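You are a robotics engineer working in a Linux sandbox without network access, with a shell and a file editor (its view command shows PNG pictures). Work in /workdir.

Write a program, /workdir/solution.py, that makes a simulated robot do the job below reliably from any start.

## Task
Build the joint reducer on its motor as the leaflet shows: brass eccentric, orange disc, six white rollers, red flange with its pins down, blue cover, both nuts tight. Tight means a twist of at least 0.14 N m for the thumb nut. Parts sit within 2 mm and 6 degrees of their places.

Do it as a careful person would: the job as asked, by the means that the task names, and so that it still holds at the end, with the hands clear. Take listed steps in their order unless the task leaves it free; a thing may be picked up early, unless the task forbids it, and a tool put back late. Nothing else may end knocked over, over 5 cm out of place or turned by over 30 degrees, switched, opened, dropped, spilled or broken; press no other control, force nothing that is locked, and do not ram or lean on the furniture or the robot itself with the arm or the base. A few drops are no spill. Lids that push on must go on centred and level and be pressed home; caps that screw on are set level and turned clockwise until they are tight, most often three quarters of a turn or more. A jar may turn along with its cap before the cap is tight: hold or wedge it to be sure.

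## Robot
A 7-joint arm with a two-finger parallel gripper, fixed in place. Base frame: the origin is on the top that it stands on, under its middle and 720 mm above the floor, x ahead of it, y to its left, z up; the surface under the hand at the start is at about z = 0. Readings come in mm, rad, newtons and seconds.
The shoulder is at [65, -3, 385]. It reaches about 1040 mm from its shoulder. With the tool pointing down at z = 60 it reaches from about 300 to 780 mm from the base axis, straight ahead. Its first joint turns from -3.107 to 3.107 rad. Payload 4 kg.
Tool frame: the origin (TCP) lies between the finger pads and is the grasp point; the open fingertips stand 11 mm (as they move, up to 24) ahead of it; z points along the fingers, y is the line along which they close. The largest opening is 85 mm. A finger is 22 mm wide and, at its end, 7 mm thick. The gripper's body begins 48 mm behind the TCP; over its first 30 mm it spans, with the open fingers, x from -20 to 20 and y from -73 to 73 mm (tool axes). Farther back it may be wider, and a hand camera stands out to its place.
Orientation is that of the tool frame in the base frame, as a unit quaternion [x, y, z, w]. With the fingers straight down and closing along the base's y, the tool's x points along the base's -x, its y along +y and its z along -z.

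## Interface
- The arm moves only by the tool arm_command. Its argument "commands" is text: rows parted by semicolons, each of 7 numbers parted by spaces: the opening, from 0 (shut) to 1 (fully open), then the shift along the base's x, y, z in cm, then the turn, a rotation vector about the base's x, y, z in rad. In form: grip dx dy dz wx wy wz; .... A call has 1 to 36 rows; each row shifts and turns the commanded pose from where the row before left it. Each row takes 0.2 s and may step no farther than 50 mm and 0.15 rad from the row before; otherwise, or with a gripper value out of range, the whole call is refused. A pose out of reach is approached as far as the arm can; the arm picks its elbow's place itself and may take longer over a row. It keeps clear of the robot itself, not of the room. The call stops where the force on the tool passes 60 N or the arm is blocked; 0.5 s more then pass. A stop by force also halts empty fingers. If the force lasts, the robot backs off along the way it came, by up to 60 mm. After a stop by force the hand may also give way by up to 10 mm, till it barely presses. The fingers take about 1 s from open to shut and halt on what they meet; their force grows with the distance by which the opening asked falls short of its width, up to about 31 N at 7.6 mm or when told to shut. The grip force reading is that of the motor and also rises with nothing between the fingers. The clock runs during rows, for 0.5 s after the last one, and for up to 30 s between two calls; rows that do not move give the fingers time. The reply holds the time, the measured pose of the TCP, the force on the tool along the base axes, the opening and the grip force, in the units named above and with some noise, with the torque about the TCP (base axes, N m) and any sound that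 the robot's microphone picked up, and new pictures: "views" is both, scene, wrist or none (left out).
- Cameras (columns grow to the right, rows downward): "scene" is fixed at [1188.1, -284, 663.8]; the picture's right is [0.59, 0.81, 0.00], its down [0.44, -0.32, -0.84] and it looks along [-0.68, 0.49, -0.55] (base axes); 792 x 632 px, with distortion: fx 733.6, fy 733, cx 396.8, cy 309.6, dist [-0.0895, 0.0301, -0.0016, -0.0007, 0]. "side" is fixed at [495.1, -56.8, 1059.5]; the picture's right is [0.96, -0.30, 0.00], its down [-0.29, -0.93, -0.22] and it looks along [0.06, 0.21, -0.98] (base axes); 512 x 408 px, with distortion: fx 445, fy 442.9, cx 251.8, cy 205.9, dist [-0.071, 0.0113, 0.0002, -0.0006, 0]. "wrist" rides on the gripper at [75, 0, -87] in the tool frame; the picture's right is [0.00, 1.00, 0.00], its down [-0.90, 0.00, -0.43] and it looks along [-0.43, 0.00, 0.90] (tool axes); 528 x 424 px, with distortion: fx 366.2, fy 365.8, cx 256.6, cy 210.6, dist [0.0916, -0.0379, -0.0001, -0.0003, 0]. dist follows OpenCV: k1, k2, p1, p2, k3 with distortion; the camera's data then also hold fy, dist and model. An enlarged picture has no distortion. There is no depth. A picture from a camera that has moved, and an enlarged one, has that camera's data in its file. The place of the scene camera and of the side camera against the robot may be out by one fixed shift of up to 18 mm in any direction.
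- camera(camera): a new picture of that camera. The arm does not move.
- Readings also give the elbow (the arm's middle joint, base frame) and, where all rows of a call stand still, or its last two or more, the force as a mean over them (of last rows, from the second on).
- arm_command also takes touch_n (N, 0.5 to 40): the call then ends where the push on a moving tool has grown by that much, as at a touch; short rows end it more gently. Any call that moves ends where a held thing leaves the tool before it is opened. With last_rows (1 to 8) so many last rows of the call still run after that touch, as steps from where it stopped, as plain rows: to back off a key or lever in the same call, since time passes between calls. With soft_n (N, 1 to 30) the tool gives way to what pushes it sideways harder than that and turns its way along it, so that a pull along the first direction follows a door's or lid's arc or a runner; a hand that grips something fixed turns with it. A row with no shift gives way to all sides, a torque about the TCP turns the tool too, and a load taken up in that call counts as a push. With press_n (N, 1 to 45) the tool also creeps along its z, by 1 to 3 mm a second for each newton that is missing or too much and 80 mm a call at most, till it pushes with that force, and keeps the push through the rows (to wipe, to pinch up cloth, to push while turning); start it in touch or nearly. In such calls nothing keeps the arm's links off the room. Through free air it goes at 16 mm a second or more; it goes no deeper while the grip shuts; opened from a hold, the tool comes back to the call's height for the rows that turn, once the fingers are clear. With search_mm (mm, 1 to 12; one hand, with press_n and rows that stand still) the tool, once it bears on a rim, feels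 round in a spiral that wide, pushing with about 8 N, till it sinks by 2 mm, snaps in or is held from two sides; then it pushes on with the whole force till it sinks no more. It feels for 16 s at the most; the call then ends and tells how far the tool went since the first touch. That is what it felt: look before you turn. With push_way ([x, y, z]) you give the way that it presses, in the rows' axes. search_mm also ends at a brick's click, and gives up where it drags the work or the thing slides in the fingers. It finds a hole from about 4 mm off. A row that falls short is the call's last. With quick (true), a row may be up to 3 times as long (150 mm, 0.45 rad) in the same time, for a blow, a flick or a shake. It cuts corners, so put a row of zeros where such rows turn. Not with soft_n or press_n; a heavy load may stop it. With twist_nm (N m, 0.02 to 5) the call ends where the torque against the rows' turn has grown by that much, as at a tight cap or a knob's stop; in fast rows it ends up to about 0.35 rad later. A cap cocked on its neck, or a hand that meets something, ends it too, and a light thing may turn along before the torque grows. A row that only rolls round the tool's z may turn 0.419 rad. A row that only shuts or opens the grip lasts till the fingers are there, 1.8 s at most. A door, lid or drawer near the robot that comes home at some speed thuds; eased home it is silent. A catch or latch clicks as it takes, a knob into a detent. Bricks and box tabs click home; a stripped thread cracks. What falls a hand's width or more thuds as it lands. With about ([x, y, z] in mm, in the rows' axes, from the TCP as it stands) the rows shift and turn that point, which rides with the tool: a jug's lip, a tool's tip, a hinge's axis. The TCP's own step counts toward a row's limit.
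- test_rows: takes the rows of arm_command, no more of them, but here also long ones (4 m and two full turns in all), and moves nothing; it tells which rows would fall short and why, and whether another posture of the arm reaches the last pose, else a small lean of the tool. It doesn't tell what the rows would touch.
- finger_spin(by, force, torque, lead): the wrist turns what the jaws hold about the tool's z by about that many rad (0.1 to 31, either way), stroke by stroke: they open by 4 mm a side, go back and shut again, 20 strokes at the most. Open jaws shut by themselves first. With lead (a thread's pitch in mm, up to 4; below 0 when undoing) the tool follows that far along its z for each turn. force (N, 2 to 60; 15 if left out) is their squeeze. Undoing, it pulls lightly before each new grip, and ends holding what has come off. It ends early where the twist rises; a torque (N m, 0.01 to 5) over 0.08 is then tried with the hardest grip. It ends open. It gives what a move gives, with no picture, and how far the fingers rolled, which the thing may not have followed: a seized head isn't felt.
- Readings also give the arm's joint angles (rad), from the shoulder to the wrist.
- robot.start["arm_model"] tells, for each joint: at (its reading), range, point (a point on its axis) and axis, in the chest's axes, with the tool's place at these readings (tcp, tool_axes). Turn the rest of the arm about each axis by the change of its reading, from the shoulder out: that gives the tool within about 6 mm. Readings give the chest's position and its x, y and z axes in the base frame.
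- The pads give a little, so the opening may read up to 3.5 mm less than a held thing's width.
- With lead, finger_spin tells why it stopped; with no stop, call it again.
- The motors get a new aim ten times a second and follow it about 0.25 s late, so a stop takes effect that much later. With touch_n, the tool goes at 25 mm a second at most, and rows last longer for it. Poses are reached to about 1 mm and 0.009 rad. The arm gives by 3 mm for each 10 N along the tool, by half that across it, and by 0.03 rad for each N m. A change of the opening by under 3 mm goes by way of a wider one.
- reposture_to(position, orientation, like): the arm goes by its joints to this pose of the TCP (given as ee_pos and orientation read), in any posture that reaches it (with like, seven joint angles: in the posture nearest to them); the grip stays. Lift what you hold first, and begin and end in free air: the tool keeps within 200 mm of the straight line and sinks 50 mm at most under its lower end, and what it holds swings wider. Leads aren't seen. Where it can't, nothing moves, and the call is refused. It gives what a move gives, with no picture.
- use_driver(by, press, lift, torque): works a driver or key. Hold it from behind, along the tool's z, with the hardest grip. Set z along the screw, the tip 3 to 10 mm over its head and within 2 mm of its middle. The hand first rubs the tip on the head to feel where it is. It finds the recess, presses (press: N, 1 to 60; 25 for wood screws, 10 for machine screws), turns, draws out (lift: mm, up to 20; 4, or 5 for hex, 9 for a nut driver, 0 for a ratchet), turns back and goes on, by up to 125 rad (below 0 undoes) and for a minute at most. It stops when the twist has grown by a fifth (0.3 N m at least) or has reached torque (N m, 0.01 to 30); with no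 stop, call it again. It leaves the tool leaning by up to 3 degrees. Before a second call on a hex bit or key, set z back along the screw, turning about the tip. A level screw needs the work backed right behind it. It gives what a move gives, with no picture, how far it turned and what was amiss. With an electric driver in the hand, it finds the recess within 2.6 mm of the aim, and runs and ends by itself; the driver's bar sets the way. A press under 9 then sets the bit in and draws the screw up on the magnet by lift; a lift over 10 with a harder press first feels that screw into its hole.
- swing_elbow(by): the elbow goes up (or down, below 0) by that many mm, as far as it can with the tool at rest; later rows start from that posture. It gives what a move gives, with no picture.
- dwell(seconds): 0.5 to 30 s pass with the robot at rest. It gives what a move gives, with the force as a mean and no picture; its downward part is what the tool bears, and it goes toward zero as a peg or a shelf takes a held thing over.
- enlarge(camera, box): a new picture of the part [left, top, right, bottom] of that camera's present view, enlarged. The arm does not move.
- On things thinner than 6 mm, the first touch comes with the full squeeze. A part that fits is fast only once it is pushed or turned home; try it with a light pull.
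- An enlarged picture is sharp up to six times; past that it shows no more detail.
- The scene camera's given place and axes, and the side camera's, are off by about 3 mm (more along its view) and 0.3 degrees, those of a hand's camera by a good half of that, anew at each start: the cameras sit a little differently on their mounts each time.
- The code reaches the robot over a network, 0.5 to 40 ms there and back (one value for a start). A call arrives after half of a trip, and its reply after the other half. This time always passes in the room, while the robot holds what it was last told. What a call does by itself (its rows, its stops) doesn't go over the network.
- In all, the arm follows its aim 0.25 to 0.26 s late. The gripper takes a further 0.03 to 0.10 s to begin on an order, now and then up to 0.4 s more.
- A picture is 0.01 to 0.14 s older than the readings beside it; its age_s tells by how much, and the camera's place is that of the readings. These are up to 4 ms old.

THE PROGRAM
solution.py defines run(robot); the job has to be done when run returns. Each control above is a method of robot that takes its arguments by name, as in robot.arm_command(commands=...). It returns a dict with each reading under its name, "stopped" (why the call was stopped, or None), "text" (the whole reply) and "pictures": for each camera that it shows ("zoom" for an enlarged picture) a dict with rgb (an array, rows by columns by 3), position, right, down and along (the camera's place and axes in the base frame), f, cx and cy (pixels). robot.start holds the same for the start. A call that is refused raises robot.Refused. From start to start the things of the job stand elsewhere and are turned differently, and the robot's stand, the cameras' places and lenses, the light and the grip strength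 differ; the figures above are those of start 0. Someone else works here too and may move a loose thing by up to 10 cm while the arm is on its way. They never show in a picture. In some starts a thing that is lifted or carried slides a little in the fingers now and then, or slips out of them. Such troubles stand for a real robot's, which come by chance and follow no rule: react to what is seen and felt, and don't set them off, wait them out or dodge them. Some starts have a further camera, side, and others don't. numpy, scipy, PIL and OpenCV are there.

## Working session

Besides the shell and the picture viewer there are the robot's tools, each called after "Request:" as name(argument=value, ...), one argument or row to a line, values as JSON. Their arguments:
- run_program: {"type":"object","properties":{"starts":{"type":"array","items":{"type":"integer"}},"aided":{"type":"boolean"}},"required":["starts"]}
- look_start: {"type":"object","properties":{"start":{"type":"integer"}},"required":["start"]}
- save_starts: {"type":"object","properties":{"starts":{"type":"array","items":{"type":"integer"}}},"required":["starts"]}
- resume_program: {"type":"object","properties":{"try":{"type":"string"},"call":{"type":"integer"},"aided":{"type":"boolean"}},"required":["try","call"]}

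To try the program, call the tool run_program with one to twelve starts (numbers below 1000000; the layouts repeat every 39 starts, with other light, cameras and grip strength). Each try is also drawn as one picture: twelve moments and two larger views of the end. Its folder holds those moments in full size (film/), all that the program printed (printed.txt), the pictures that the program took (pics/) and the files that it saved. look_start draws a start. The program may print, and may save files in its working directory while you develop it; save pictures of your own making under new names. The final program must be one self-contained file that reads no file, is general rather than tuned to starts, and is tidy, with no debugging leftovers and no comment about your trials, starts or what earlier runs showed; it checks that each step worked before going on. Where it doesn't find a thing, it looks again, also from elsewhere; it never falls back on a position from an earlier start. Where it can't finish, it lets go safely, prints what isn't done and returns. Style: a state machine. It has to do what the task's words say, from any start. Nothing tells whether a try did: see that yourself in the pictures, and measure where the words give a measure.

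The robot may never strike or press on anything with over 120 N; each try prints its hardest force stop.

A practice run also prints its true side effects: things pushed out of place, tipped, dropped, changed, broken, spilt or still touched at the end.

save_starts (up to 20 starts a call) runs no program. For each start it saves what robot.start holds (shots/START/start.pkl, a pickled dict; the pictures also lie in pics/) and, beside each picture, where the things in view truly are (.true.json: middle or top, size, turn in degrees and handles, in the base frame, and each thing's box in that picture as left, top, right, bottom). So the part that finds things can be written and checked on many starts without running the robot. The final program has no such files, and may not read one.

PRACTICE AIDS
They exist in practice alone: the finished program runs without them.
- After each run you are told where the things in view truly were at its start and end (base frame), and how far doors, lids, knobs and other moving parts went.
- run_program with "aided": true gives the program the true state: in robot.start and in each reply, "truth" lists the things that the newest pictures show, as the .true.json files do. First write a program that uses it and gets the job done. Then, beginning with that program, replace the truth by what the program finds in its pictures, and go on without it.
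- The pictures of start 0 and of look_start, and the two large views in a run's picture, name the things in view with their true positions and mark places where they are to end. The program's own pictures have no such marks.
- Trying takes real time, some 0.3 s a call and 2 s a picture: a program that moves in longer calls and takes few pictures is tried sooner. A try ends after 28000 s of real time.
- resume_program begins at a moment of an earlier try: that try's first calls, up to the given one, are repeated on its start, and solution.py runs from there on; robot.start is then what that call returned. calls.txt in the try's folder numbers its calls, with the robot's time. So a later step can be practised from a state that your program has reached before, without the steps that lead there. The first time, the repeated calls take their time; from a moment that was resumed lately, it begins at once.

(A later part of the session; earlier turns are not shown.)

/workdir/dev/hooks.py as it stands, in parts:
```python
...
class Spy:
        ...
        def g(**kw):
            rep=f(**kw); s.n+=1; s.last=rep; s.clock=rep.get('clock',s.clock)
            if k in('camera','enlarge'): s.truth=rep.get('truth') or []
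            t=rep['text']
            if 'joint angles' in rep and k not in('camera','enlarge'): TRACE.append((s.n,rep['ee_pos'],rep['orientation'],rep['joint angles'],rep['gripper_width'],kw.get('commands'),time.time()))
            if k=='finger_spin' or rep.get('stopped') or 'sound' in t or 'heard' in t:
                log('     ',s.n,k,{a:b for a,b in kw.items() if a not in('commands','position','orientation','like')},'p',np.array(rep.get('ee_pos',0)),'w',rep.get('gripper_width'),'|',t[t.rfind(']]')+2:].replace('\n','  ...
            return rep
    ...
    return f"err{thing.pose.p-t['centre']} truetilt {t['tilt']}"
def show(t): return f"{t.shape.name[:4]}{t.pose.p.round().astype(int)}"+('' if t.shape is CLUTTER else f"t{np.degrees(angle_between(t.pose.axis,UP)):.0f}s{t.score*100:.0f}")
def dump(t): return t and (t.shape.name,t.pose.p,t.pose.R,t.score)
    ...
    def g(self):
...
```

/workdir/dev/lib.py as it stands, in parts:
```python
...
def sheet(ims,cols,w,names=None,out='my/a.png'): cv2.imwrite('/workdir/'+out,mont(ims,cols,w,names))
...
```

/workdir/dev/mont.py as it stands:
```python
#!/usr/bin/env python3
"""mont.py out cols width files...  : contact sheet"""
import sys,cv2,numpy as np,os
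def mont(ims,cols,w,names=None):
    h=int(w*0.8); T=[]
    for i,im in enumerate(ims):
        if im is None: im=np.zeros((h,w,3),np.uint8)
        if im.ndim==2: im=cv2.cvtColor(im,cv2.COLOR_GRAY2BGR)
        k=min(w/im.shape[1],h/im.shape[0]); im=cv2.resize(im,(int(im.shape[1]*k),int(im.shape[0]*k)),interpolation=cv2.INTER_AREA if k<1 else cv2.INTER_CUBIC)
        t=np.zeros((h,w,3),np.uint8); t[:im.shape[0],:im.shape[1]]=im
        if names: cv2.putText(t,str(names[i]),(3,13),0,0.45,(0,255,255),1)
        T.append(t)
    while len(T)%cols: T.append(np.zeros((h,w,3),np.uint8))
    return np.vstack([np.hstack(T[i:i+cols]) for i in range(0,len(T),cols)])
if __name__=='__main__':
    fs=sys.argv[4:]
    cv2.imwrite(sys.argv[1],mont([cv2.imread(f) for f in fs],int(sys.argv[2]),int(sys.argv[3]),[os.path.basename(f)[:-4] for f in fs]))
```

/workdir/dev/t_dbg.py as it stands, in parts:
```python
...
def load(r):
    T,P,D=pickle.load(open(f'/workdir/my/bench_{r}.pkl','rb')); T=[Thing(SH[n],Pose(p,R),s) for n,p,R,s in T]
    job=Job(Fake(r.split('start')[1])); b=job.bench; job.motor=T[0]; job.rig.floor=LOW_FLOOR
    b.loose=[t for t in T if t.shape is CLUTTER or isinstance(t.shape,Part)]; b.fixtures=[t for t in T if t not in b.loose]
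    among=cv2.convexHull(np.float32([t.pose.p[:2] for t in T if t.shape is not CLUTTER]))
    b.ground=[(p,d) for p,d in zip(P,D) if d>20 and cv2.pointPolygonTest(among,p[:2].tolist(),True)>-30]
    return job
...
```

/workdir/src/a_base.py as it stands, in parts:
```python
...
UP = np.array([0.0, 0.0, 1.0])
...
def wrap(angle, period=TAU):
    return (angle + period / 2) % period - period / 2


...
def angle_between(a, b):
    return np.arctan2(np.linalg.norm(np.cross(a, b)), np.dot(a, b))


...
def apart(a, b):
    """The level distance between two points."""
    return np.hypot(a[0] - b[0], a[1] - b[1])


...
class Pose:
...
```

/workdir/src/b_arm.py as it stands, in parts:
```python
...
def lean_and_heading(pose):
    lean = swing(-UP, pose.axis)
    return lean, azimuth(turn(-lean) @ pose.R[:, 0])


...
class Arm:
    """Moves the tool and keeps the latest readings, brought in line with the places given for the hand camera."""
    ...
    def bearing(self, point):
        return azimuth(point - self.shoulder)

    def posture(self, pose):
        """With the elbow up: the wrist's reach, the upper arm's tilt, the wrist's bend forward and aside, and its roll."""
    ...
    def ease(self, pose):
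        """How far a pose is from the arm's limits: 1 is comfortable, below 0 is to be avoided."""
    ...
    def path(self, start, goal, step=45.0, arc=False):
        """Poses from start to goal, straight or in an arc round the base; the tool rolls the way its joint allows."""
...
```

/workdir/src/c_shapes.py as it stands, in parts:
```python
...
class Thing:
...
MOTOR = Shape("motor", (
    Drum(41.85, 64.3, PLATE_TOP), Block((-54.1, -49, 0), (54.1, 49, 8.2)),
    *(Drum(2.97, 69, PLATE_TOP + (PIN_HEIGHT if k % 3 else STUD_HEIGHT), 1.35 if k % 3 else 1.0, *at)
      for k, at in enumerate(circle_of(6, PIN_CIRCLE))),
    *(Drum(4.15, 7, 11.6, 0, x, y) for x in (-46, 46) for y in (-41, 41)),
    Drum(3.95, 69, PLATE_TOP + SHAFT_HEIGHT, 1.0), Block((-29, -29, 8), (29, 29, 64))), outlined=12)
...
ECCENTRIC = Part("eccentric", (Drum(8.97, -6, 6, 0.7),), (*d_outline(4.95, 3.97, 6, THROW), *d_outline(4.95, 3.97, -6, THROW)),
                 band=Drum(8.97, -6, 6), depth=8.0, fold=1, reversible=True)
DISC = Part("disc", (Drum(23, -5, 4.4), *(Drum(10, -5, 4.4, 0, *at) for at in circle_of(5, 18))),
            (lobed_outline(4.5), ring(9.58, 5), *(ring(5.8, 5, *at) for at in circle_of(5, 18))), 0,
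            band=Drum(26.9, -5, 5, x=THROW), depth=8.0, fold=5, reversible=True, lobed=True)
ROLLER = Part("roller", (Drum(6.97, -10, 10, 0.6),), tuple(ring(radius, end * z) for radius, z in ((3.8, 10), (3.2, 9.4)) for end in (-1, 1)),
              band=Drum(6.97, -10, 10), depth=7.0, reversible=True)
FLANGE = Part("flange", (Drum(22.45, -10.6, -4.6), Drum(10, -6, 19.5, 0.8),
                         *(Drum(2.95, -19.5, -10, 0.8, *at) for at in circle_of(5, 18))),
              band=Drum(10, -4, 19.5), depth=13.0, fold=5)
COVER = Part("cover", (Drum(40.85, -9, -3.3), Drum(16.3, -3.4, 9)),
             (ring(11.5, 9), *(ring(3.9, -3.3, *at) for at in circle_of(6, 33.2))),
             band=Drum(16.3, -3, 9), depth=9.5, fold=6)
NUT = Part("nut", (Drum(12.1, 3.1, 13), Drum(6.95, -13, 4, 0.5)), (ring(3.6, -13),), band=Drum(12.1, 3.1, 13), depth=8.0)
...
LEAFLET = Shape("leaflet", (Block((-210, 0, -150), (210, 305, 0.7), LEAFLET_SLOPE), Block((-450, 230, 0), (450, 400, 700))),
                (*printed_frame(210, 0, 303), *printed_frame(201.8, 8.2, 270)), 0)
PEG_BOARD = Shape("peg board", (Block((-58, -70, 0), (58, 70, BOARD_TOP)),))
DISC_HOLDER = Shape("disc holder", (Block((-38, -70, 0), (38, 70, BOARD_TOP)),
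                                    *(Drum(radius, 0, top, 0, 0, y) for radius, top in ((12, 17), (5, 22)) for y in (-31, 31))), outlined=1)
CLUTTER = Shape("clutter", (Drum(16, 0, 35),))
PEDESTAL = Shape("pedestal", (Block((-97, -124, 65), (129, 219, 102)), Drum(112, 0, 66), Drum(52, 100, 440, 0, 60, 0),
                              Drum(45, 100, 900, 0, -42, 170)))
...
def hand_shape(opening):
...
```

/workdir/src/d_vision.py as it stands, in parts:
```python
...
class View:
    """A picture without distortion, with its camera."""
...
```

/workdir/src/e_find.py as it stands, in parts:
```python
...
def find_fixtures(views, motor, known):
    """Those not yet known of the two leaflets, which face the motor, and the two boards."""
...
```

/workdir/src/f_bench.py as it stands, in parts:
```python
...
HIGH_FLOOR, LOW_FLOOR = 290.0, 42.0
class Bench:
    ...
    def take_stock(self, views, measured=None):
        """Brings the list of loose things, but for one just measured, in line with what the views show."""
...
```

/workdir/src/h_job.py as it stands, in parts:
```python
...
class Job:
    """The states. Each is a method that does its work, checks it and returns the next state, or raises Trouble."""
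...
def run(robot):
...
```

```bash
cd /workdir && dmesg 2>/dev/null | tail -5; cat /sys/fs/cgroup/memory.events 2>/dev/null; cat /sys/fs/cgroup/memory.peak /sys/fs/cgroup/memory.max 2>/dev/null; free -m; ls -la --time-style=full-iso runs/018_start201/ runs/018_start220 | head -30; ls runs/018_start201/pics | tail -4; for d in runs/018_*; do echo $d $(stat -c %y $d/log.txt | cut -c12-19); done; cat dev/lib.py; cat dev/t_parts.py; df -h /workdir | tail -1
```

```text
               total        used        free      shared  buff/cache   available
Mem:            3987         301        3745          13         127        3685
Swap:              0           0           0
runs/018_start201/:
total 1052
drwxr-xr-x  4 agent agent   4096 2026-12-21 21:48:59.268274345 +0000 .
drwxr-xr-x 57 agent agent   4096 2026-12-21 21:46:38.016274345 +0000 ..
-rw-r--r--  1 agent agent    751 1970-01-01 00:00:00.000000000 +0000 calls.txt
drwxr-xr-x  2 agent agent   4096 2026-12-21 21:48:58.668274345 +0000 film
-rw-r--r--  1 agent agent 961355 1970-01-01 00:00:00.000000000 +0000 film.png
-rw-r--r--  1 agent agent     50 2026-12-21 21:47:18.292274345 +0000 log.txt
drwxr-xr-x  2 agent agent   4096 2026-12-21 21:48:08.185231689 +0000 pics
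-rw-r--r--  1 agent agent      0 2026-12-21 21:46:38.869567099 +0000 printed.txt
-rw-r--r--  1 agent agent  87258 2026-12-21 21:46:38.023476717 +0000 solution.py

runs/018_start220:
total 2244
drwxr-xr-x  4 agent agent    4096 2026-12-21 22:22:10.760274345 +0000 .
drwxr-xr-x 57 agent agent    4096 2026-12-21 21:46:38.016274345 +0000 ..
-rw-r--r--  1 agent agent   12373 1970-01-01 00:00:00.000000000 +0000 calls.txt
drwxr-xr-x  2 agent agent    4096 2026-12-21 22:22:10.460274345 +0000 film
-rw-r--r--  1 agent agent 1162141 1970-01-01 00:00:00.000000000 +0000 film.png
-rw-r--r--  1 agent agent   17828 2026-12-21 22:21:08.760274345 +0000 log.txt
drwxr-xr-x  2 agent agent   12288 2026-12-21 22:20:47.290036449 +0000 pics
-rw-r--r--  1 agent agent     433 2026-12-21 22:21:08.799570741 +0000 printed.txt
-rw-r--r--  1 agent agent   87258 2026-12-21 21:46:37.130767405 +0000 solution.py
-rw-r--r--  1 agent agent  198336 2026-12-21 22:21:08.799570741 +0000 trace.pkl
-rw-r--r--  1 agent agent  771110 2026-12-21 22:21:08.796274345 +0000 views.pkl
045_zoom.json
045_zoom.png
046_zoom.json
046_zoom.png
runs/018_start197 22:10:24
runs/018_start198 22:13:55
runs/018_start201 21:47:18
runs/018_start202 22:07:47
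runs/018_start204 22:14:10
runs/018_start205 22:09:51
runs/018_start215 21:47:42
runs/018_start217 22:11:55
runs/018_start219 22:02:25
runs/018_start220 22:21:08
runs/018_start221 22:09:33
runs/018_start231 22:12:52
import sys,json,glob,os,pickle,time
sys.path.insert(0,'/workdir/dev')
exec(''.join(open(f).read() for f in sorted(glob.glob('/workdir/src/*.py'))),globals())
from mont import mont
np.set_printoptions(precision=2,suppress=True,linewidth=200)
def pic(path):
    path=path[:-4] if path.endswith('.png') else path[:-5] if path.endswith('.json') else path
    d=json.load(open(path+'.json')); d['rgb']=cv2.imread(path+'.png')[:,:,::-1].copy(); return d
def draw(view,things,k=2,others=(),crop=None,col=(0,255,0)):
    im=cv2.resize(view.rgb[:,:,::-1],None,fx=k,fy=k,interpolation=cv2.INTER_CUBIC); allp=[]
    for t in things:
        _,px,n,w=view.outline(t,others); allp+=list(px)
        for p in px: cv2.circle(im,tuple(int(x) for x in np.round(((p+.5)*k-.5)*16)),12,col,-1,cv2.LINE_AA,4)
    if crop and allp:
        allp=np.array(allp)*k; c=(allp.min(0)+allp.max(0))/2; h=(allp.max(0)-allp.min(0)).max()/2*crop
        im=im[int(max(0,c[1]-h)):int(c[1]+h),int(max(0,c[0]-h*1.25)):int(c[0]+h*1.25)]
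    return im
if os.path.exists('/workdir/my/a.png'): os.remove('/workdir/my/a.png')
def sheet(ims,cols,w,names=None,out='my/a.png'): cv2.imwrite('/workdir/'+out,mont(ims,cols,w,names))
def run_views(run):
    """views of a run by call number"""
    fs=sorted(f for f in glob.glob(f'/workdir/runs/{run}/pics/*.png') if not os.path.basename(f).startswith('000'))
    fs.sort(key=lambda f:int(os.path.basename(f).split('_')[0]))
    recs=pickle.load(open(f'/workdir/runs/{run}/views.pkl','rb'))
    class L(dict):
        def __missing__(s,n):
            k=[r['n'] for r in recs].index(n); r=recs[k]; f=[fs[k]]
            v=View({**r['pic'],'rgb':cv2.imread(f[0])[:,:,::-1]},Pose(*r['mount']),[Thing(hand_shape(round(r['width'])),Pose(*r['tool']))]); v.n=n; v.tool=Pose(*r['tool']); v.width=r['width']; s[n]=v; return v
    d=L(); d.off=[]; d.recs=recs; d.ns=[r['n'] for r in recs]; return d
RUNS=sorted(os.path.basename(f) for f in glob.glob('/workdir/runs/01[01]_*'))
def survey(run):
    s=pickle.load(open(f'/workdir/runs/{run}/survey.pkl','rb')); V=run_views(run); return s,V,Thing(MOTOR,Pose(*s['motor']))
from lib import *
NAMES={'brass eccentric':ECCENTRIC,'lobed disc':DISC,'ring roller':ROLLER,'output flange':FLANGE,'reducer cover':COVER,'thumb nut':NUT}
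SH={s.name:s for s in (MOTOR,PEDESTAL,LEAFLET,PEG_BOARD,DISC_HOLDER,CLUTTER,*NAMES.values())}
def one(r):
    s,V,m=survey(r); vs=[V[n] for n in s['survey']]; t0=time.time()
    known=[Thing(SH[n],Pose(p,R)) for n,p,R in pickle.load(open(f'/workdir/my/fix_{r}.pkl','rb'))]; t1=time.time()
    plain=bench_tint(vs); F=find_parts(vs,known,plain); o=[]; used=set(); good=[]; t2=time.time()
    P,D=bare_ground(vs,known,[f for f in F if f.shape is not CLUTTER],plain)
    im=cv2.applyColorMap(np.uint8(np.clip(D.reshape(201,201)*3+40*(D.reshape(201,201)>0),0,255)),cv2.COLORMAP_VIRIDIS); im=cv2.resize(im,None,fx=3,fy=3,interpolation=cv2.INTER_NEAREST)
    for f in F+known: cv2.circle(im,tuple(int(x) for x in (f.pose.p[:2]+804)*3/8),4,(0,0,255) if f.shape is CLUTTER else (255,255,255) if f in F else (255,0,255),-1)
    cv2.imwrite(f'/workdir/my/bare_{r}.png',im[::-1,150:])
    pickle.dump(([(t.shape.name,t.pose.p,t.pose.R,t.score) for t in known+F],P,D),open(f'/workdir/my/bench_{r}.pkl','wb'))
    for t in s['truth']:
        if t['name'] in NAMES:
            c=np.array(t['centre']); f=min(F,key=lambda f:np.linalg.norm(f.pose.p-c)); d=np.linalg.norm(f.pose.p-c); tilt=np.degrees(angle_between(f.pose.axis,UP))
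            tt=t['tilt']
            if f.shape.reversible if isinstance(f.shape,Part) else 0: tilt=min(tilt,180-tilt); tt=min(tt,180-tt)
            if d<12: used.add(f)
            if d<3.9 and f.shape is NAMES[t['name']] and abs(tilt-tt)<8: good.append(f'{f.shape.name[:1]}{f.score*100:.0f}')
            else: o.append(f"BAD {t['name']} {c} t{tt} -> {f.shape.name} d{f.pose.p-c} t{tilt:.0f} {f.score:.2f}")
    ex=[f"{f.shape.name[:3]}{f.score*100:.0f}@{(m.pose.inverse()@f.pose.p)[:2].round().astype(int)}".replace('clu100','c') for f in F if f not in used]
    return f"{r[4:]} {t2-t1:.0f}s {time.time()-t2:.0f}s "+' '.join(good)+''.join('\n     '+x for x in o)+'\n     extra '+' '.join(ex)
if __name__=='__main__':
    from multiprocessing import Pool
    cv2.setNumThreads(1)
    with Pool(2) as p:
        for x in p.imap(one,sys.argv[1:] or RUNS): print(x,flush=True)
/dev/vda        252G  2.8G   79G   4% /
```

View /workdir/runs/018_start215/film.png

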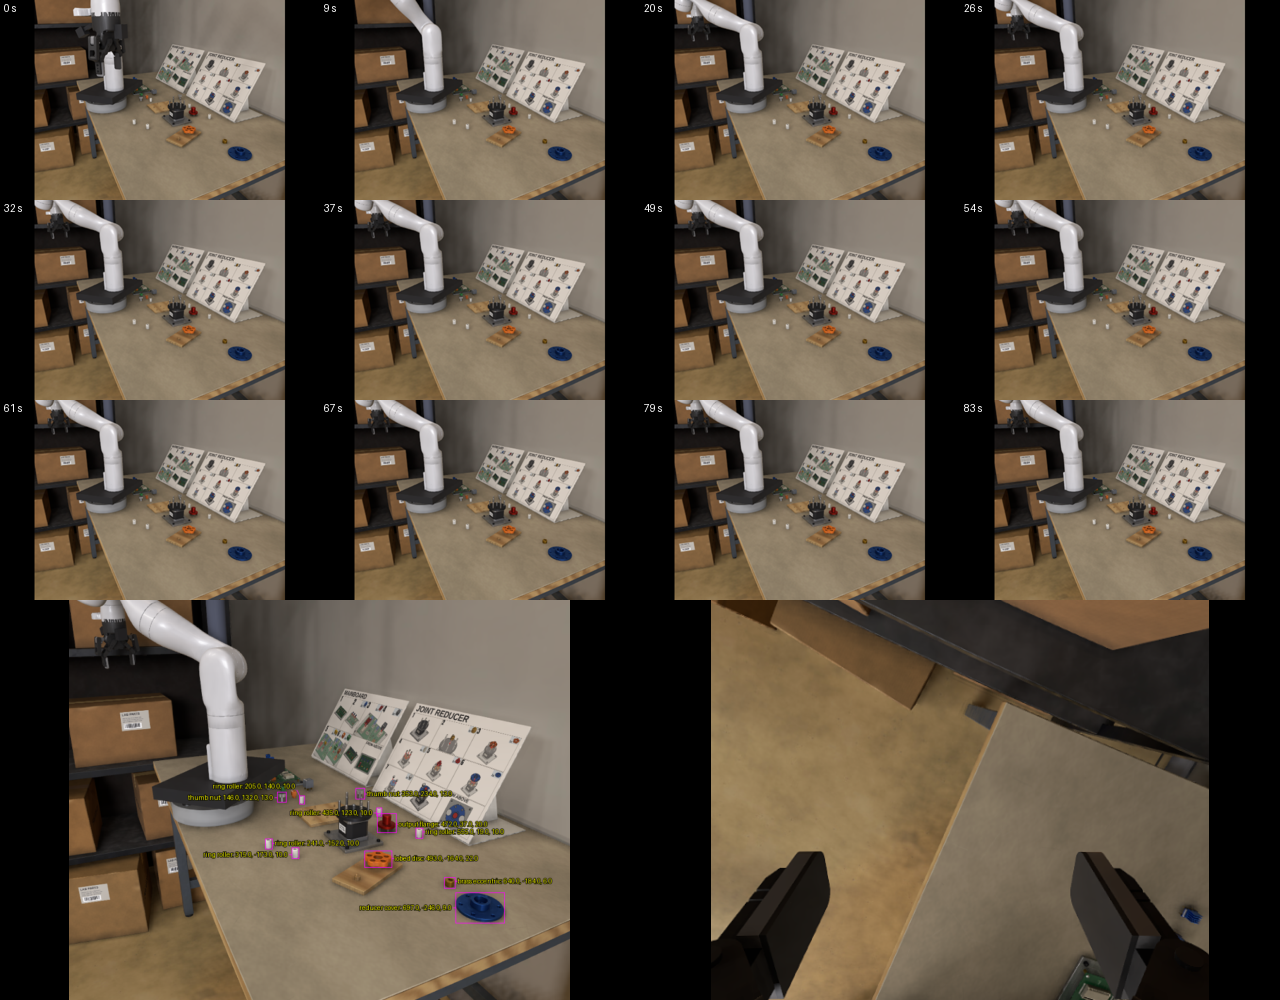

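```bash
cd /workdir && cat > dev/lib2.py <<'EOF'
from lib import *
SH={s.name:s for s in (MOTOR,PEDESTAL,LEAFLET,PEG_BOARD,DISC_HOLDER,CLUTTER,ECCENTRIC,DISC,ROLLER,FLANGE,COVER,NUT)}
NAMES={'brass eccentric':ECCENTRIC,'lobed disc':DISC,'ring roller':ROLLER,'output flange':FLANGE,'reducer cover':COVER,'thumb nut':NUT}
def th(d): return d and Thing(SH[d[0]],Pose(d[1],d[2]),d[3])
def show(t): return f"{t.shape.name[:4]}{t.pose.p.round().astype(int)}"+('' if t.shape is CLUTTER else f"t{np.degrees(angle_between(t.pose.axis,UP)):.0f}s{t.score*100:.0f}")
class Fake:
    Refused=KeyError
    def __init__(s,n): s.start=pickle.load(open(f'/workdir/shots/{int(n)%39}/start.pkl','rb'))
class Run:
    def __init__(s,run):
        s.run=run; s.recs,s.states,s.ground,s.tint,s.shoulder=pickle.load(open(f'/workdir/runs/{run}/views.pkl','rb'))
        fs=[f for f in glob.glob(f'/workdir/runs/{run}/pics/*.png') if not os.path.basename(f).startswith('000') and 'scene' not in f and 'side' not in f]
        s.fs=sorted(fs,key=lambda f:int(os.path.basename(f).split('_')[0])); s.ns=[r['n'] for r in s.recs]
    def rec(s,n): return s.recs[s.ns.index(n)]
    def img(s,n): return cv2.imread(s.fs[s.ns.index(n)])
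    def __getitem__(s,n):
        r=s.rec(n); v=View({**r['pic'],'rgb':s.img(n)[:,:,::-1]},Pose(*r['mount']),[Thing(hand_shape(round(r['width'])),Pose(*r['tool']))]); v.n=n; v.truth=r['truth']; return v
    def between(s,a,b): return [n for n in s.ns if a<n<=b]
    def state(s,n,name=None): return [x for x in s.states if x['n']<=n and name in(None,x['state'])][-1]
    def job(s,n,name=None):
        st=s.state(n,name); job=Job(Fake(s.run.split('start')[1])); b=job.bench; job.arm.shoulder=s.shoulder
        b.fixtures,b.loose,b.fitted=([th(d) for d in st[k]] for k in('fix','loose','fitted')); b.tint=s.tint; b.ground=[(g[:3],g[3]) for g in s.ground]
        job.motor=b.fixtures[1] if len(b.fixtures)>1 else None; job.done=st['done']; job.rig.held=th(st['held']); job.arm.pose=job.arm.aim=Pose(*st['tool']); job.rig.floor=LOW_FLOOR
        if st['part']: job.part=next((t for t in b.loose if np.allclose(t.pose.p,st['part'][1])),th(st['part']))
        return job
def pics(run,ns,cols=4,w=380):
    R=run if isinstance(run,Run) else Run(run); sheet([R.img(n) for n in ns],cols,w,[str(n) for n in ns])
EOF
cat > dev/t_mem.py <<'EOF'
from lib2 import *
import resource
def rss(): return resource.getrusage(resource.RUSAGE_SELF).ru_maxrss//1024
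R=Run('018_start205'); st=R.state(20,'survey'); nx=[s for s in R.states if s['state']=='choose'][0]; job=R.job(st['n'],'survey'); print(rss())
vs=[R[n] for n in R.between(st['n'],nx['n'])]; print(len(vs),vs[0].rgb.shape,rss()); b=job.bench; t=time.time()
b.fixtures+=find_fixtures(vs,job.motor,b.fixtures); print(rss(),time.time()-t)
b.take_stock(vs); print(rss(),time.time()-t,[list(v.fields) for v in vs[:5]]); print(' '.join(map(show,b.loose)))
EOF
export OMP_NUM_THREADS=1 OPENBLAS_NUM_THREADS=1; cd dev; python3 t_mem.py; cd ..; python3 dev/digest.py 018_start202 018_start219 | cut -c1-200 | uniq
```

```text
102
21 (425, 528, 3) 187
340 5.337912321090698
478 16.42616319656372 [[2.0, 0.0, 0.5, 1.0], [2.0, 0.0, 0.5, 1.0], [2.0, 0.0, 0.5], [2.0, 0.0, 0.5, 1.0, 1.5], [2.0, 0.5, 0.0]]
cove[846 394  10]t0s84 flan[765  73  22]t0s80 disc[715 299  22]t0s90 disc[ 173 -122   28]t90s93 ecce[712 184  10]t88s57 nut[575 362  13]t0s77 nut[540 408  13]t0s80 roll[538 137  11]t0s78 roll[682 135  11]t0s75 roll[517 351  11]t0s79 roll[506  94  11]t0s79 roll[563 173  10]t0s76 roll[630 272  19]t0s76 roll[180 305  10]t75s55 clut[245 244   0] clut[191 229   0]
## 018_start202
   stock + roll[526 296   9]t65s55  -
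   stock +   - roll[526 296   9]t65s55
   147-155 [4] pick 0s !!! Trouble: the fingers did not get the roller
   156-161 [4] inspect 2s !!! Trouble: there is no roller where one was seen
   stock + roll[602 376  10]t0s79  -
   stock +   - roll[132 308  12]t59s54
   ident e78 d77 r67 r69 r73 r3 r64 r74 r64 r72 r69 r70 r71 r74 r71 r73 r64 r74 r71 r71 | held min 0.50 | ver 78 74 62 65 64 | spin  | srch 60:it sank and bear 86:it sank and bear
## 018_start219
   12-32 [0] survey 2s !!! Trouble: there is no free way for the hand
   32-32 [0] survey 2s !!! Trouble: the bench could not be looked over
   stock + cove[ 751 -367    6]t180s86 flan[ 656 -161   18]t0s73 disc[ 643 -283   23]t0s91 ecce[ 512 -271    6]t0s78 roll[ 547 -377   10]t0s77 roll[ 613 
   252-253 [6] carry 1s !!! Dropped: the part slipped out of the fingers
   stock + roll[ 530 -234   10]t0s79  -
   282-287 [7] inspect 2s !!! Trouble: there is no roller where one was seen
   stock + nut[267 129  19]t118s48 roll[240 111  11]t62s74  -
   291-295 [7] inspect 3s !!! Trouble: there is no roller where one was seen
   300-304 [7] inspect 4s !!! Trouble: there is no roller where one was seen
   stock + roll[ 44 328  10]t75s55 roll[130 176   7]t95s66 roll[109 213   9]t88s68 roll[ 82 241  11]t79s67 roll[212 156  10]t69s53 roll[170 151  10]t72s5
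   308-312 [7] inspect 3s !!! Trouble: there is no roller where one was seen
   stock + disc[136 136  25]t54s57 ecce[-37 267  11]t50s63 roll[129 186  12]t60s62 nut[158 158  11]t72s43  - nut[267 129  19]t118s48 roll[170 151  10]t72
   316-320 [7] inspect 3s !!! Trouble: there is no roller where one was seen
   stock + roll[-57 322  11]t74s53 roll[  6 360  10]t72s47 roll[111 210   9]t83s69 roll[136 178  13]t59s63  - roll[129 186  12]t60s62 nut[158 158  11]t72
   324-328 [7] inspect 3s !!! Trouble: there is no roller where one was seen
   stock + nut[103 217  12]t70s46 nut[163 154  19]t121s42 roll[ 49 211  12]t58s66  - disc[136 136  25]t54s57 roll[111 210   9]t83s69
   332-336 [7] inspect 3s !!! Trouble: there is no roller where one was seen
   UNTWIST [ 89.  238.3 220.5] [ 0.1  0.8 -1.5  2.4  0.7  0.8  1. ]
   336-339 [7] search 0s !!! Refused: it found no way there; nothing moved
   339-343 [7] inspect 3s !!! Trouble: there is no roller where one was seen
   stock + roll[-61 319   8]t91s43 roll[118 214  15]t57s60 roll[ 62 208   9]t70s64  - roll[-57 322  11]t74s53 nut[103 217  12]t70s46
   347-351 [7] inspect 3s !!! Trouble: there is no roller where one was seen
   stock + roll[ 62 207  12]t58s53 nut[ 49 189  12]t73s41  - nut[163 154  19]t121s42
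   356-360 [7] inspect 4s !!! Trouble: there is no roller where one was seen
   ident e81 d84 r58 r63 r63 r73 r68 r65 r75 n27 r42 r26 n27 r20 r39 r37 r27 n25 r37 | held min 0.49 | ver 72 71 68 65 68 64 68 | spin  | srch 
```

```bash
cd /workdir && sed -n '/^147-155/,$p' runs/018_start202/log.txt | cut -c1-170 | grep -v "held\|arm_command" | sed -n '1,8p;24,90p'
```

```text
147-155 [4] pick 0s !!! Trouble: the fingers did not get the roller
155-156 [4] recover 0s 
156-156 [4] choose 0s roll[517 408  11]t0s73
   ident [161, 159] roll[517 411   7]t91s3 d [ 0.4  2.6 -3.7] err[ 87.9 -16.1  -0.1] truetilt 90
156-161 [4] inspect 2s !!! Trouble: there is no roller where one was seen
161-161 [4] recover 0s 
   stock + roll[602 376  10]t0s79  - 
161-165 [4] search 1s 
   ident [221, 219] roll[264 392   7]t91s64 d [0.4 0.3 0.4] err[-0.8  0.4  0.1] truetilt 90
216-222 [5] inspect 2s 
222-222 [5] plan 3s seat=False lean0 m1.30 w20 o29 h[ 0.   0.  19.3]
222-233 [5] pick 0s 
233-243 [5] set_down 1s 
   ident [248, 246] roll[240 401   7]t90s72 d [ 0.5  0.6 -0.5] err[ 0.2  0.8 -0.4] truetilt 90
243-249 [5] inspect 3s 
249-249 [5] plan 4s seat=False lean0 m1.57 w20 o29 h[ 0.   0.  20.8]
249-260 [5] pick 0s 
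260-268 [5] set_down 1s 
   ident [273, 271] roll[225 408   7]t90s69 d [-0.3 -0.7  0.4] err[-1.   1.3 -0.1] truetilt 90
   stock +   - roll[132 308  12]t59s54
268-274 [5] inspect 3s 
274-274 [5] plan 4s seat=False lean0 m1.20 w20 o29 h[ 0.   0.  19.3]
274-282 [5] pick 0s 
282-291 [5] set_down 1s 
   ident [296, 294] roll[224 408   7]t90s70 d [-0.   0.2 -0.4] err[-0.   0.9 -0.4] truetilt 90
291-297 [5] inspect 3s 
297-297 [5] plan 4s seat=False lean0 m1.57 w20 o29 h[ 0.   0.  20.8]
297-306 [5] pick 0s 
306-313 [5] set_down 1s 
   ident [318, 316] roll[224 407   7]t90s71 d [ 0.  -0.6  0.6] err[-1.3  1.2  0. ] truetilt 90
313-319 [5] inspect 3s 
319-319 [5] plan 4s seat=False lean0 m1.27 w20 o29 h[ 0.   0.  19.3]
319-328 [5] pick 1s 
328-338 [5] set_down 1s 
   ident [343, 341] roll[225 408   7]t90s74 d [0.2 0.3 0.3] err[-0.3  0.6  0.3] truetilt 90
338-344 [5] inspect 3s 
344-344 [5] plan 5s seat=False lean0 m1.36 w20 o29 h[ 0.   0.  19.3]
344-355 [5] pick 1s 
355-365 [5] set_down 1s 
   ident [370, 368] roll[224 408   7]t90s71 d [-0.   0.1  0.2] err[-0.2  0.8  0.5] truetilt 90
365-371 [5] inspect 3s 
371-371 [5] plan 4s seat=False lean0 m1.41 w20 o29 h[ 0.   0.  19.3]
371-382 [5] pick 0s 
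382-391 [5] set_down 1s 
   ident [396, 394] roll[224 408   7]t90s73 d [-0.2  0.5 -0.8] err[-1.4  0.7 -0.3] truetilt 90
391-397 [5] inspect 2s 
397-397 [5] plan 2s seat=False lean0 m1.18 w20 o29 h[ 0.   0.  19.3]
397-407 [5] pick 0s 
407-417 [5] set_down 1s 
   ident [422, 420] roll[224 408   7]t90s64 d [0.1 0.1 0.5] err[0.1 0.7 0.3] truetilt 90
417-423 [5] inspect 3s 
423-423 [5] plan 4s seat=False lean0 m1.34 w20 o29 h[ 0.   0.  19.3]
423-431 [5] pick 0s 
431-440 [5] set_down 1s 
   ident [445, 443] roll[224 407   7]t90s74 d [-0.5  0.1 -0.4] err[-0.5  1.1  0.2] truetilt 90
440-446 [5] inspect 3s 
446-446 [5] plan 4s seat=False lean0 m1.31 w20 o29 h[ 0.   0.  19.3]
446-457 [5] pick 0s 
457-467 [5] set_down 1s 
   ident [472, 470] roll[224 409   6]t90s71 d [ 0.7 -0.2 -1.1] err[-0.2  1.  -0.8] truetilt 90
467-473 [5] inspect 2s 
473-473 [5] plan 2s seat=False lean0 m1.50 w20 o29 h[ 0.   0.  20.8]
473-482 [5] pick 0s 
482-492 [5] set_down 1s 
   ident [497, 495] roll[224 409   7]t89s71 d [-0.2  0.1  0.7] err[-1.1  0.6 -0.2] truetilt 90
492-498 [5] inspect 3s 
498-498 [5] plan 4s seat=False lean0 m1.21 w20 o29 h[ 0.   0.  19.3]
498-498 [5] pick 0s 
498-498 [5] give_up 0s 
498-499 [5] park 0s 
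```

```bash
cd /workdir && head -9 runs/018_start219/log.txt | cut -c1-700; grep -n "choose" runs/018_start219/log.txt | cut -c1-80 | sed -n '8,12p'; echo; python3 dev/digest.py 018_start220 018_start204 018_start198 018_start197 018_start231 018_start221 018_start217 018_start205 | cut -c1-220 | uniq | grep -v "free way"
```

```text
0-3 [0] find_motor 3s 
3-12 [0] measure_motor 2s 
12-32 [0] survey 2s !!! Trouble: there is no free way for the hand
32-32 [0] recover 0s 
32-32 [0] choose 0s 
32-32 [0] survey 2s !!! Trouble: the bench could not be looked over
32-32 [0] recover 0s 
32-32 [0] choose 0s 
   stock + cove[ 751 -367    6]t180s86 flan[ 656 -161   18]t0s73 disc[ 643 -283   23]t0s91 ecce[ 512 -271    6]t0s78 roll[ 547 -377   10]t0s77 roll[ 613 -118   10]t0s81 roll[571 -90   9]t0s81 roll[ 395 -279   11]t0s73 nut[211 -94  13]t0s53 nut[552 -30  14]t0s65 roll[406 -47  19]t0s63 clut[1037 -469    0] roll[ 297 -211   10]t0s51 clut[  97 -746    0] roll[130 190   8]t68s61 roll[239 114  11]t64s69 nut[103 219  11]t67s55 clut[ 836 -513    0] clut[117 116   0] clut[188  58   0] clut[238  31   0] clut[ 90 145   0]  - 
75:212-212 [5] choose 0s roll[ 613 -117   10]t0s81
86:235-235 [6] choose 0s roll[ 548 -378   10]t0s77
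97:258-258 [6] choose 0s roll[ 530 -234   10]t0s79
108:282-282 [7] choose 0s roll[239 114  11]t64s69
114:291-291 [7] choose 0s roll[240 111  11]t62s74

## 018_start197
   held 410 [-0.9 -0.1 28.5] d [-0.1 -0.1 -0.1] [ 0.   0.6 -0. ] s0.41 w24.3 err[ 0.5  0.4 -0.2] truetilt 0 < 400-411 [10] pick 0s 
   ident e78 d84 r75 r72 r65 r71 r70 r77 r70 r74 f67 f71 c80 c84 n58 n60 | held min 0.41 | ver 72 76 70 72 67 68 66 62 67 70 53 61 | spin 15.0 15.7 6.51! 14.6 15.7 6.96! | srch 91:it sank and bear 226:it sank and bear 30
## 018_start198
   290-301 [7] pick 0s !!! Dropped: the part slipped out of the fingers
   stock + roll[256 354  13]t12s81 nut[137 308  10]t88s47  - roll[129 302  10]t71s53
   ident e67 e79 d79 r72 r71 r73 r67 r68 r73 r70 r72 r70 f70 c82 c80 n60 n44 n60 n31 n61 n64 | held min 0.46 | ver 73 75 67 66 67 67 65 62 66 73 56 59 | spin 14.8 15.7 6.94! 14.6 12.5 10.1! | srch 
## 018_start204
   236-246 [7] pick 0s !!! Trouble: the fingers did not get the roller
   247-252 [7] inspect 3s !!! Trouble: there is no roller where one was seen
   stock + roll[399 133   9]t0s79  -
   ident e77 d79 r73 r73 r70 r71 r73 r71 r1 r74 r72 f68 c79 c81 n66 n67 n64 n66 n58 | held min 0.42 | ver 73 74 66 70 66 68 63 66 66 72 55 60 | spin 15.1 15.7 6.51! 14.8 15.7 6.96! | srch 330:it sank and bear
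## 018_start205
   UNTWIST [562.8  55.1 356. ] [-0.5  1.3 -2.1  1.5  1.5  2.   3.1]
   held 228 [-2.  -0.1 27.5] d [-1.7 -0.1 -0. ] [0.2 0.1 0. ] s0.50 w14.1 err[-0.5  1.1 -0.4] truetilt 0 < 220-229 [5] pick 0s 
   held 349 [-1.6 -0.2 22.3] d [-2.2 -0.2 -0.4] [-0.1 -0.1  0.6] s0.72 w34.0 err[-0.3  1.4  0.3] truetilt 0 < 339-350 [9] pick 0s 
   stock + roll[591 299   8]t88s42  -
   ident e25 e80 d77 r62 r64 r69 r67 r58 r64 r70 f69 c84 c81 n66 n62 | held min 0.47 | ver 73 73 68 72 68 68 68 66 69 73 54 61 | spin 15.0 15.7 6.51! 14.4 12.5 10.2! | srch 259:it sank and bear 283:it sank and bear
## 018_start217
   UNTWIST [590.2 145.1 338.9] [ 2.8 -0.4  2.4  1.8  0.6  0.7 -0.4]
   held 84 [-1.2  0.1 20.1] d [ 0.4 -0.3 -0.9] [-0.1  2.7  0.1] s0.83 w54.8 err[-1.3  0.6  2.1] truetilt 1 < 82-92 [1] set_down 1s 
   stock + nut[282 266  10]t69s52  - roll[278 254  10]t76s53
   ident e77 d86 d85 r71 r70 r67 r69 r70 r72 r64 r70 r72 f68 c83 c84 n71 n64 | held min 0.49 | ver 75 73 63 69 68 66 67 67 70 74 60 60 | spin 13.6 12.5 11.4! 14.4 15.7 6.96! | srch 345:it sank and bear 371:it sank and be
## 018_start220
   stock + ecce[ 131 -117    9]t91s46  -
   337-344 [8] insert 0s !!! Trouble: the flange does not go home
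   349-360 [8] insert 0s !!! Trouble: the flange does not go home
   ident e73 e76 e82 d79 d81 r71 r73 r70 r72 r73 r75 r73 f67 f68 c80 c78 n54 n51 n51 n50 n51 n50 n51 n52 n50 n51 n52 n51 | held min 0.49 | ver 73 70 66 66 63 63 62 64 63 69 55 | spin 15.0 15.7 6.51! | srch 266:it sank an
## 018_start221
   stock + roll[131 307  14]t52s60  - roll[129 303  10]t74s62
   286-291 [7] inspect 3s !!! Trouble: there is no roller where one was seen
   stock + nut[145 309   6]t88s60 clut[ 50 221   0]  -
   ident e73 e79 d79 r69 r69 r68 r70 r71 r73 r20 r72 f72 c87 c83 n59 n65 | held min 0.49 | ver 73 71 70 67 56 62 65 55 68 75 58 60 | spin 14.8 15.7 6.96! 14.6 15.7 6.96! | srch 93:it sank and bear 175:it sank and bear 23
## 018_start231
   stock +   - roll[310 119  11]t72s68
   ident e80 e80 d78 r65 r59 r72 r72 r72 r72 r77 r69 f72 c85 c83 n64 n60 | held min 0.47 | ver 79 71 63 69 69 62 61 66 67 74 55 61 | spin 15.1 15.7 6.51! 14.8 15.7 6.96! | srch 262:it sank and bear 339:it sank and bear 3
```

```bash
cd /workdir && cat > dev/t_trace.py <<'EOF'
from lib2 import *
R=sys.argv[1]; T=pickle.load(open(f'/workdir/runs/{R}/trace.pkl','rb')); arm=Arm(Fake(R.split('start')[1]))
np.set_printoptions(precision=1)
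for n,p,q,j,w,c,_ in T:
    if int(sys.argv[2])<=n<=int(sys.argv[3]):
        P=Pose(np.array(p),Rotation.from_quat(q).as_matrix()); l,h=lean_and_heading(P)
        print(n,np.round(p).astype(int),f'r{apart(P.p,arm.shoulder):.0f} lean{np.degrees(np.linalg.norm(l)):.0f} h{wrap(h-arm.bearing(P.p)):.1f}',np.array(j),'post',np.round(arm.posture(P),2).tolist(),f'e{arm.ease(P):.2f} rows',c and c.count(';')+1)
EOF
export OMP_NUM_THREADS=1 OPENBLAS_NUM_THREADS=1; grep -B2 -A1 UNTWIST runs/018_start205/log.txt runs/018_start217/log.txt | cut -c1-150; cd dev; python3 t_trace.py 018_start205 0 30;  python3 t_trace.py 018_start217 0 4; python3 - <<'EOF'
import pickle,numpy as np,json,glob
for n in list(range(39)):
    s=pickle.load(open(f'/workdir/shots/{n}/start.pkl','rb')); j=np.round(s['joint angles'],1)
    if abs(j[2])>.5 or j[1]<.15 or abs(j[0])>1.6: print(n,np.round(s['ee_pos']),j)
EOF
```

```text
runs/018_start205/log.txt:   UNTWIST [562.8  55.1 356. ] [-0.5  1.3 -2.1  1.5  1.5  2.   3.1]
runs/018_start205/log.txt-0-8 [0] find_motor 3s 
--
runs/018_start217/log.txt:   UNTWIST [590.2 145.1 338.9] [ 2.8 -0.4  2.4  1.8  0.6  0.7 -0.4]
runs/018_start217/log.txt-0-6 [0] find_motor 3s 
1 [563  54 355] r506 lean7 h-2.2 [-0.5  1.3 -2.1  1.5  1.5  2.   3.1] post [543.69, 0.42, 1.1, 0.05, -2.2] e1.00 rows 30
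2 [563  54 356] r506 lean7 h-2.2 [-0.5  1.3 -2.1  1.5  1.5  2.   3.1] post [543.58, 0.42, 1.1, 0.05, -2.2] e1.00 rows None
3 [561  55 367] r504 lean7 h-2.2 [-0.5  1.3 -2.1  1.5  1.4  2.1  3.1] post [548.37, 0.41, 1.13, 0.05, -2.21] e0.99 rows 1
4 [561  55 367] r504 lean7 h-2.2 [-0.5  1.3 -2.1  1.5  1.4  2.1  3.1] post [548.27, 0.41, 1.13, 0.05, -2.21] e0.99 rows None
5 [562  56 367] r505 lean0 h-0.0 [ 0.1  0.5 -0.   1.3  0.   1.3 -0. ] post [582.6, 0.49, 1.32, 0.0, -0.0] e1.00 rows None
6 [578 220 339] r563 lean25 h0.0 [ 0.3  0.4 -0.1  1.7  0.1  0.6 -0.1] post [491.61, 0.39, 0.62, -0.0, 0.0] e1.00 rows 7
9 [578 261 170] r580 lean0 h0.0 [ 0.4  0.9 -0.1  1.3  0.1  1.  -0.1] post [587.52, 0.87, 0.97, -0.01, -0.01] e1.00 rows 6
12 [571 261 170] r574 lean0 h1.7 [ 0.2  0.9 -0.5  1.3  0.5  1.   1.4] post [579.61, 0.85, 0.94, -0.0, 1.74] e1.00 rows 14
15 [576 254 170] r576 lean0 h-1.7 [ 0.6  0.9  0.3  1.3 -0.3  1.  -1.5] post [583.1, 0.86, 0.96, 0.0, -1.74] e1.00 rows 26
18 [549 243 328] r546 lean25 h0.0 [ 0.4  0.4 -0.1  1.8  0.1  0.6 -0.1] post [470.6, 0.36, 0.56, -0.0, 0.0] e1.00 rows 17
22 [753 343 325] r773 lean31 h0.0 [ 0.4  0.8 -0.1  1.   0.1  0.8 -0. ] post [647.08, 0.83, 0.77, -0.0, 0.01] e1.00 rows 7
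26 [570 494 330] r710 lean25 h0.0 [ 0.7  0.7 -0.1  1.1  0.1  0.8 -0.1] post [618.73, 0.72, 0.83, -0.01, -0.0] e1.00 rows 8
30 [361 402 330] r502 lean20 h0.0 [ 0.8  0.3 -0.2  1.8  0.1  0.7 -0.1] post [463.48, 0.31, 0.68, -0.01, -0.01] e0.88 rows 7
1 [591 146 338] r551 lean26 h-0.0 [ 2.8 -0.4  2.4  1.8  0.6  0.7 -0.4] post [477.83, 0.36, 0.59, -0.0, -0.01] e1.00 rows 25
2 [591 145 380] r551 lean26 h-0.0 [ 2.7 -0.4  2.3  1.7  0.5  0.8 -0.4] post [498.86, 0.31, 0.71, -0.0, -0.01] e0.87 rows 1
3 [590 145 380] r550 lean0 h0.0 [ 0.3  0.6 -0.   1.1  0.   1.4 -0. ] post [628.66, 0.6, 1.44, 0.01, 0.0] e1.00 rows None
4 [592 144 340] r551 lean26 h-0.0 [ 0.2  0.4 -0.   1.7  0.   0.6 -0. ] post [478.76, 0.36, 0.59, -0.0, -0.01] e1.00 rows 5
3 [536. -84. 359.] [ 0.3  0.5  0.8  1.4 -0.4  1.3 -2.6]
4 [536. -91. 292.] [ 0.3  0.6  0.9  1.6 -0.5  1.2 -2.5]
6 [419. 102. 352.] [-0.4  0.3 -0.9  1.8  0.3  1.2  2.6]
8 [514.  62. 295.] [-0.5  0.7 -1.   1.6  0.6  1.2  2.5]
10 [ 495. -224.  383.] [-0.1  0.5  0.6  1.4 -0.3  1.4 -2.4]
12 [ 548. -143.  326.] [ 0.2  0.6  0.8  1.4 -0.5  1.3 -2.5]
13 [ 524. -144.  320.] [ 0.2  0.6  0.9  1.5 -0.5  1.2 -2.4]
14 [427. 150. 360.] [-0.2  0.4 -0.8  1.7  0.3  1.2  2.5]
16 [ -63. -430.  331.] [-1.8  0.4  0.1  1.6 -0.   1.1 -1.3]
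17 [ 527. -134.  348.] [ 0.3  0.6  0.9  1.5 -0.5  1.3 -2.5]
20 [500. 213. 338.] [ 0.1  0.6 -0.6  1.4  0.3  1.2  2.4]
26 [422. 182. 392.] [-0.   0.3 -0.7  1.6  0.2  1.3  2.5]
29 [ 527. -133.  316.] [ 0.2  0.6  0.9  1.5 -0.5  1.2 -2.5]
30 [-125.  442.  354.] [ 1.7  0.5 -0.5  1.4  0.2  1.3  1. ]
31 [ 424. -179.  388.] [ 0.   0.3  0.7  1.6 -0.2  1.3 -2.5]
32 [543.   5. 358.] [-0.5  0.6 -0.9  1.4  0.5  1.4  2.7]
34 [453.  82. 394.] [-0.3  0.3 -0.7  1.6  0.2  1.3  2.7]
37 [544.  10. 323.] [-0.6  0.7 -1.1  1.5  0.7  1.3  2.6]
38 [495.   5. 388.] [-0.7  0.6 -1.2  1.5  0.5  1.4  2.6]
```

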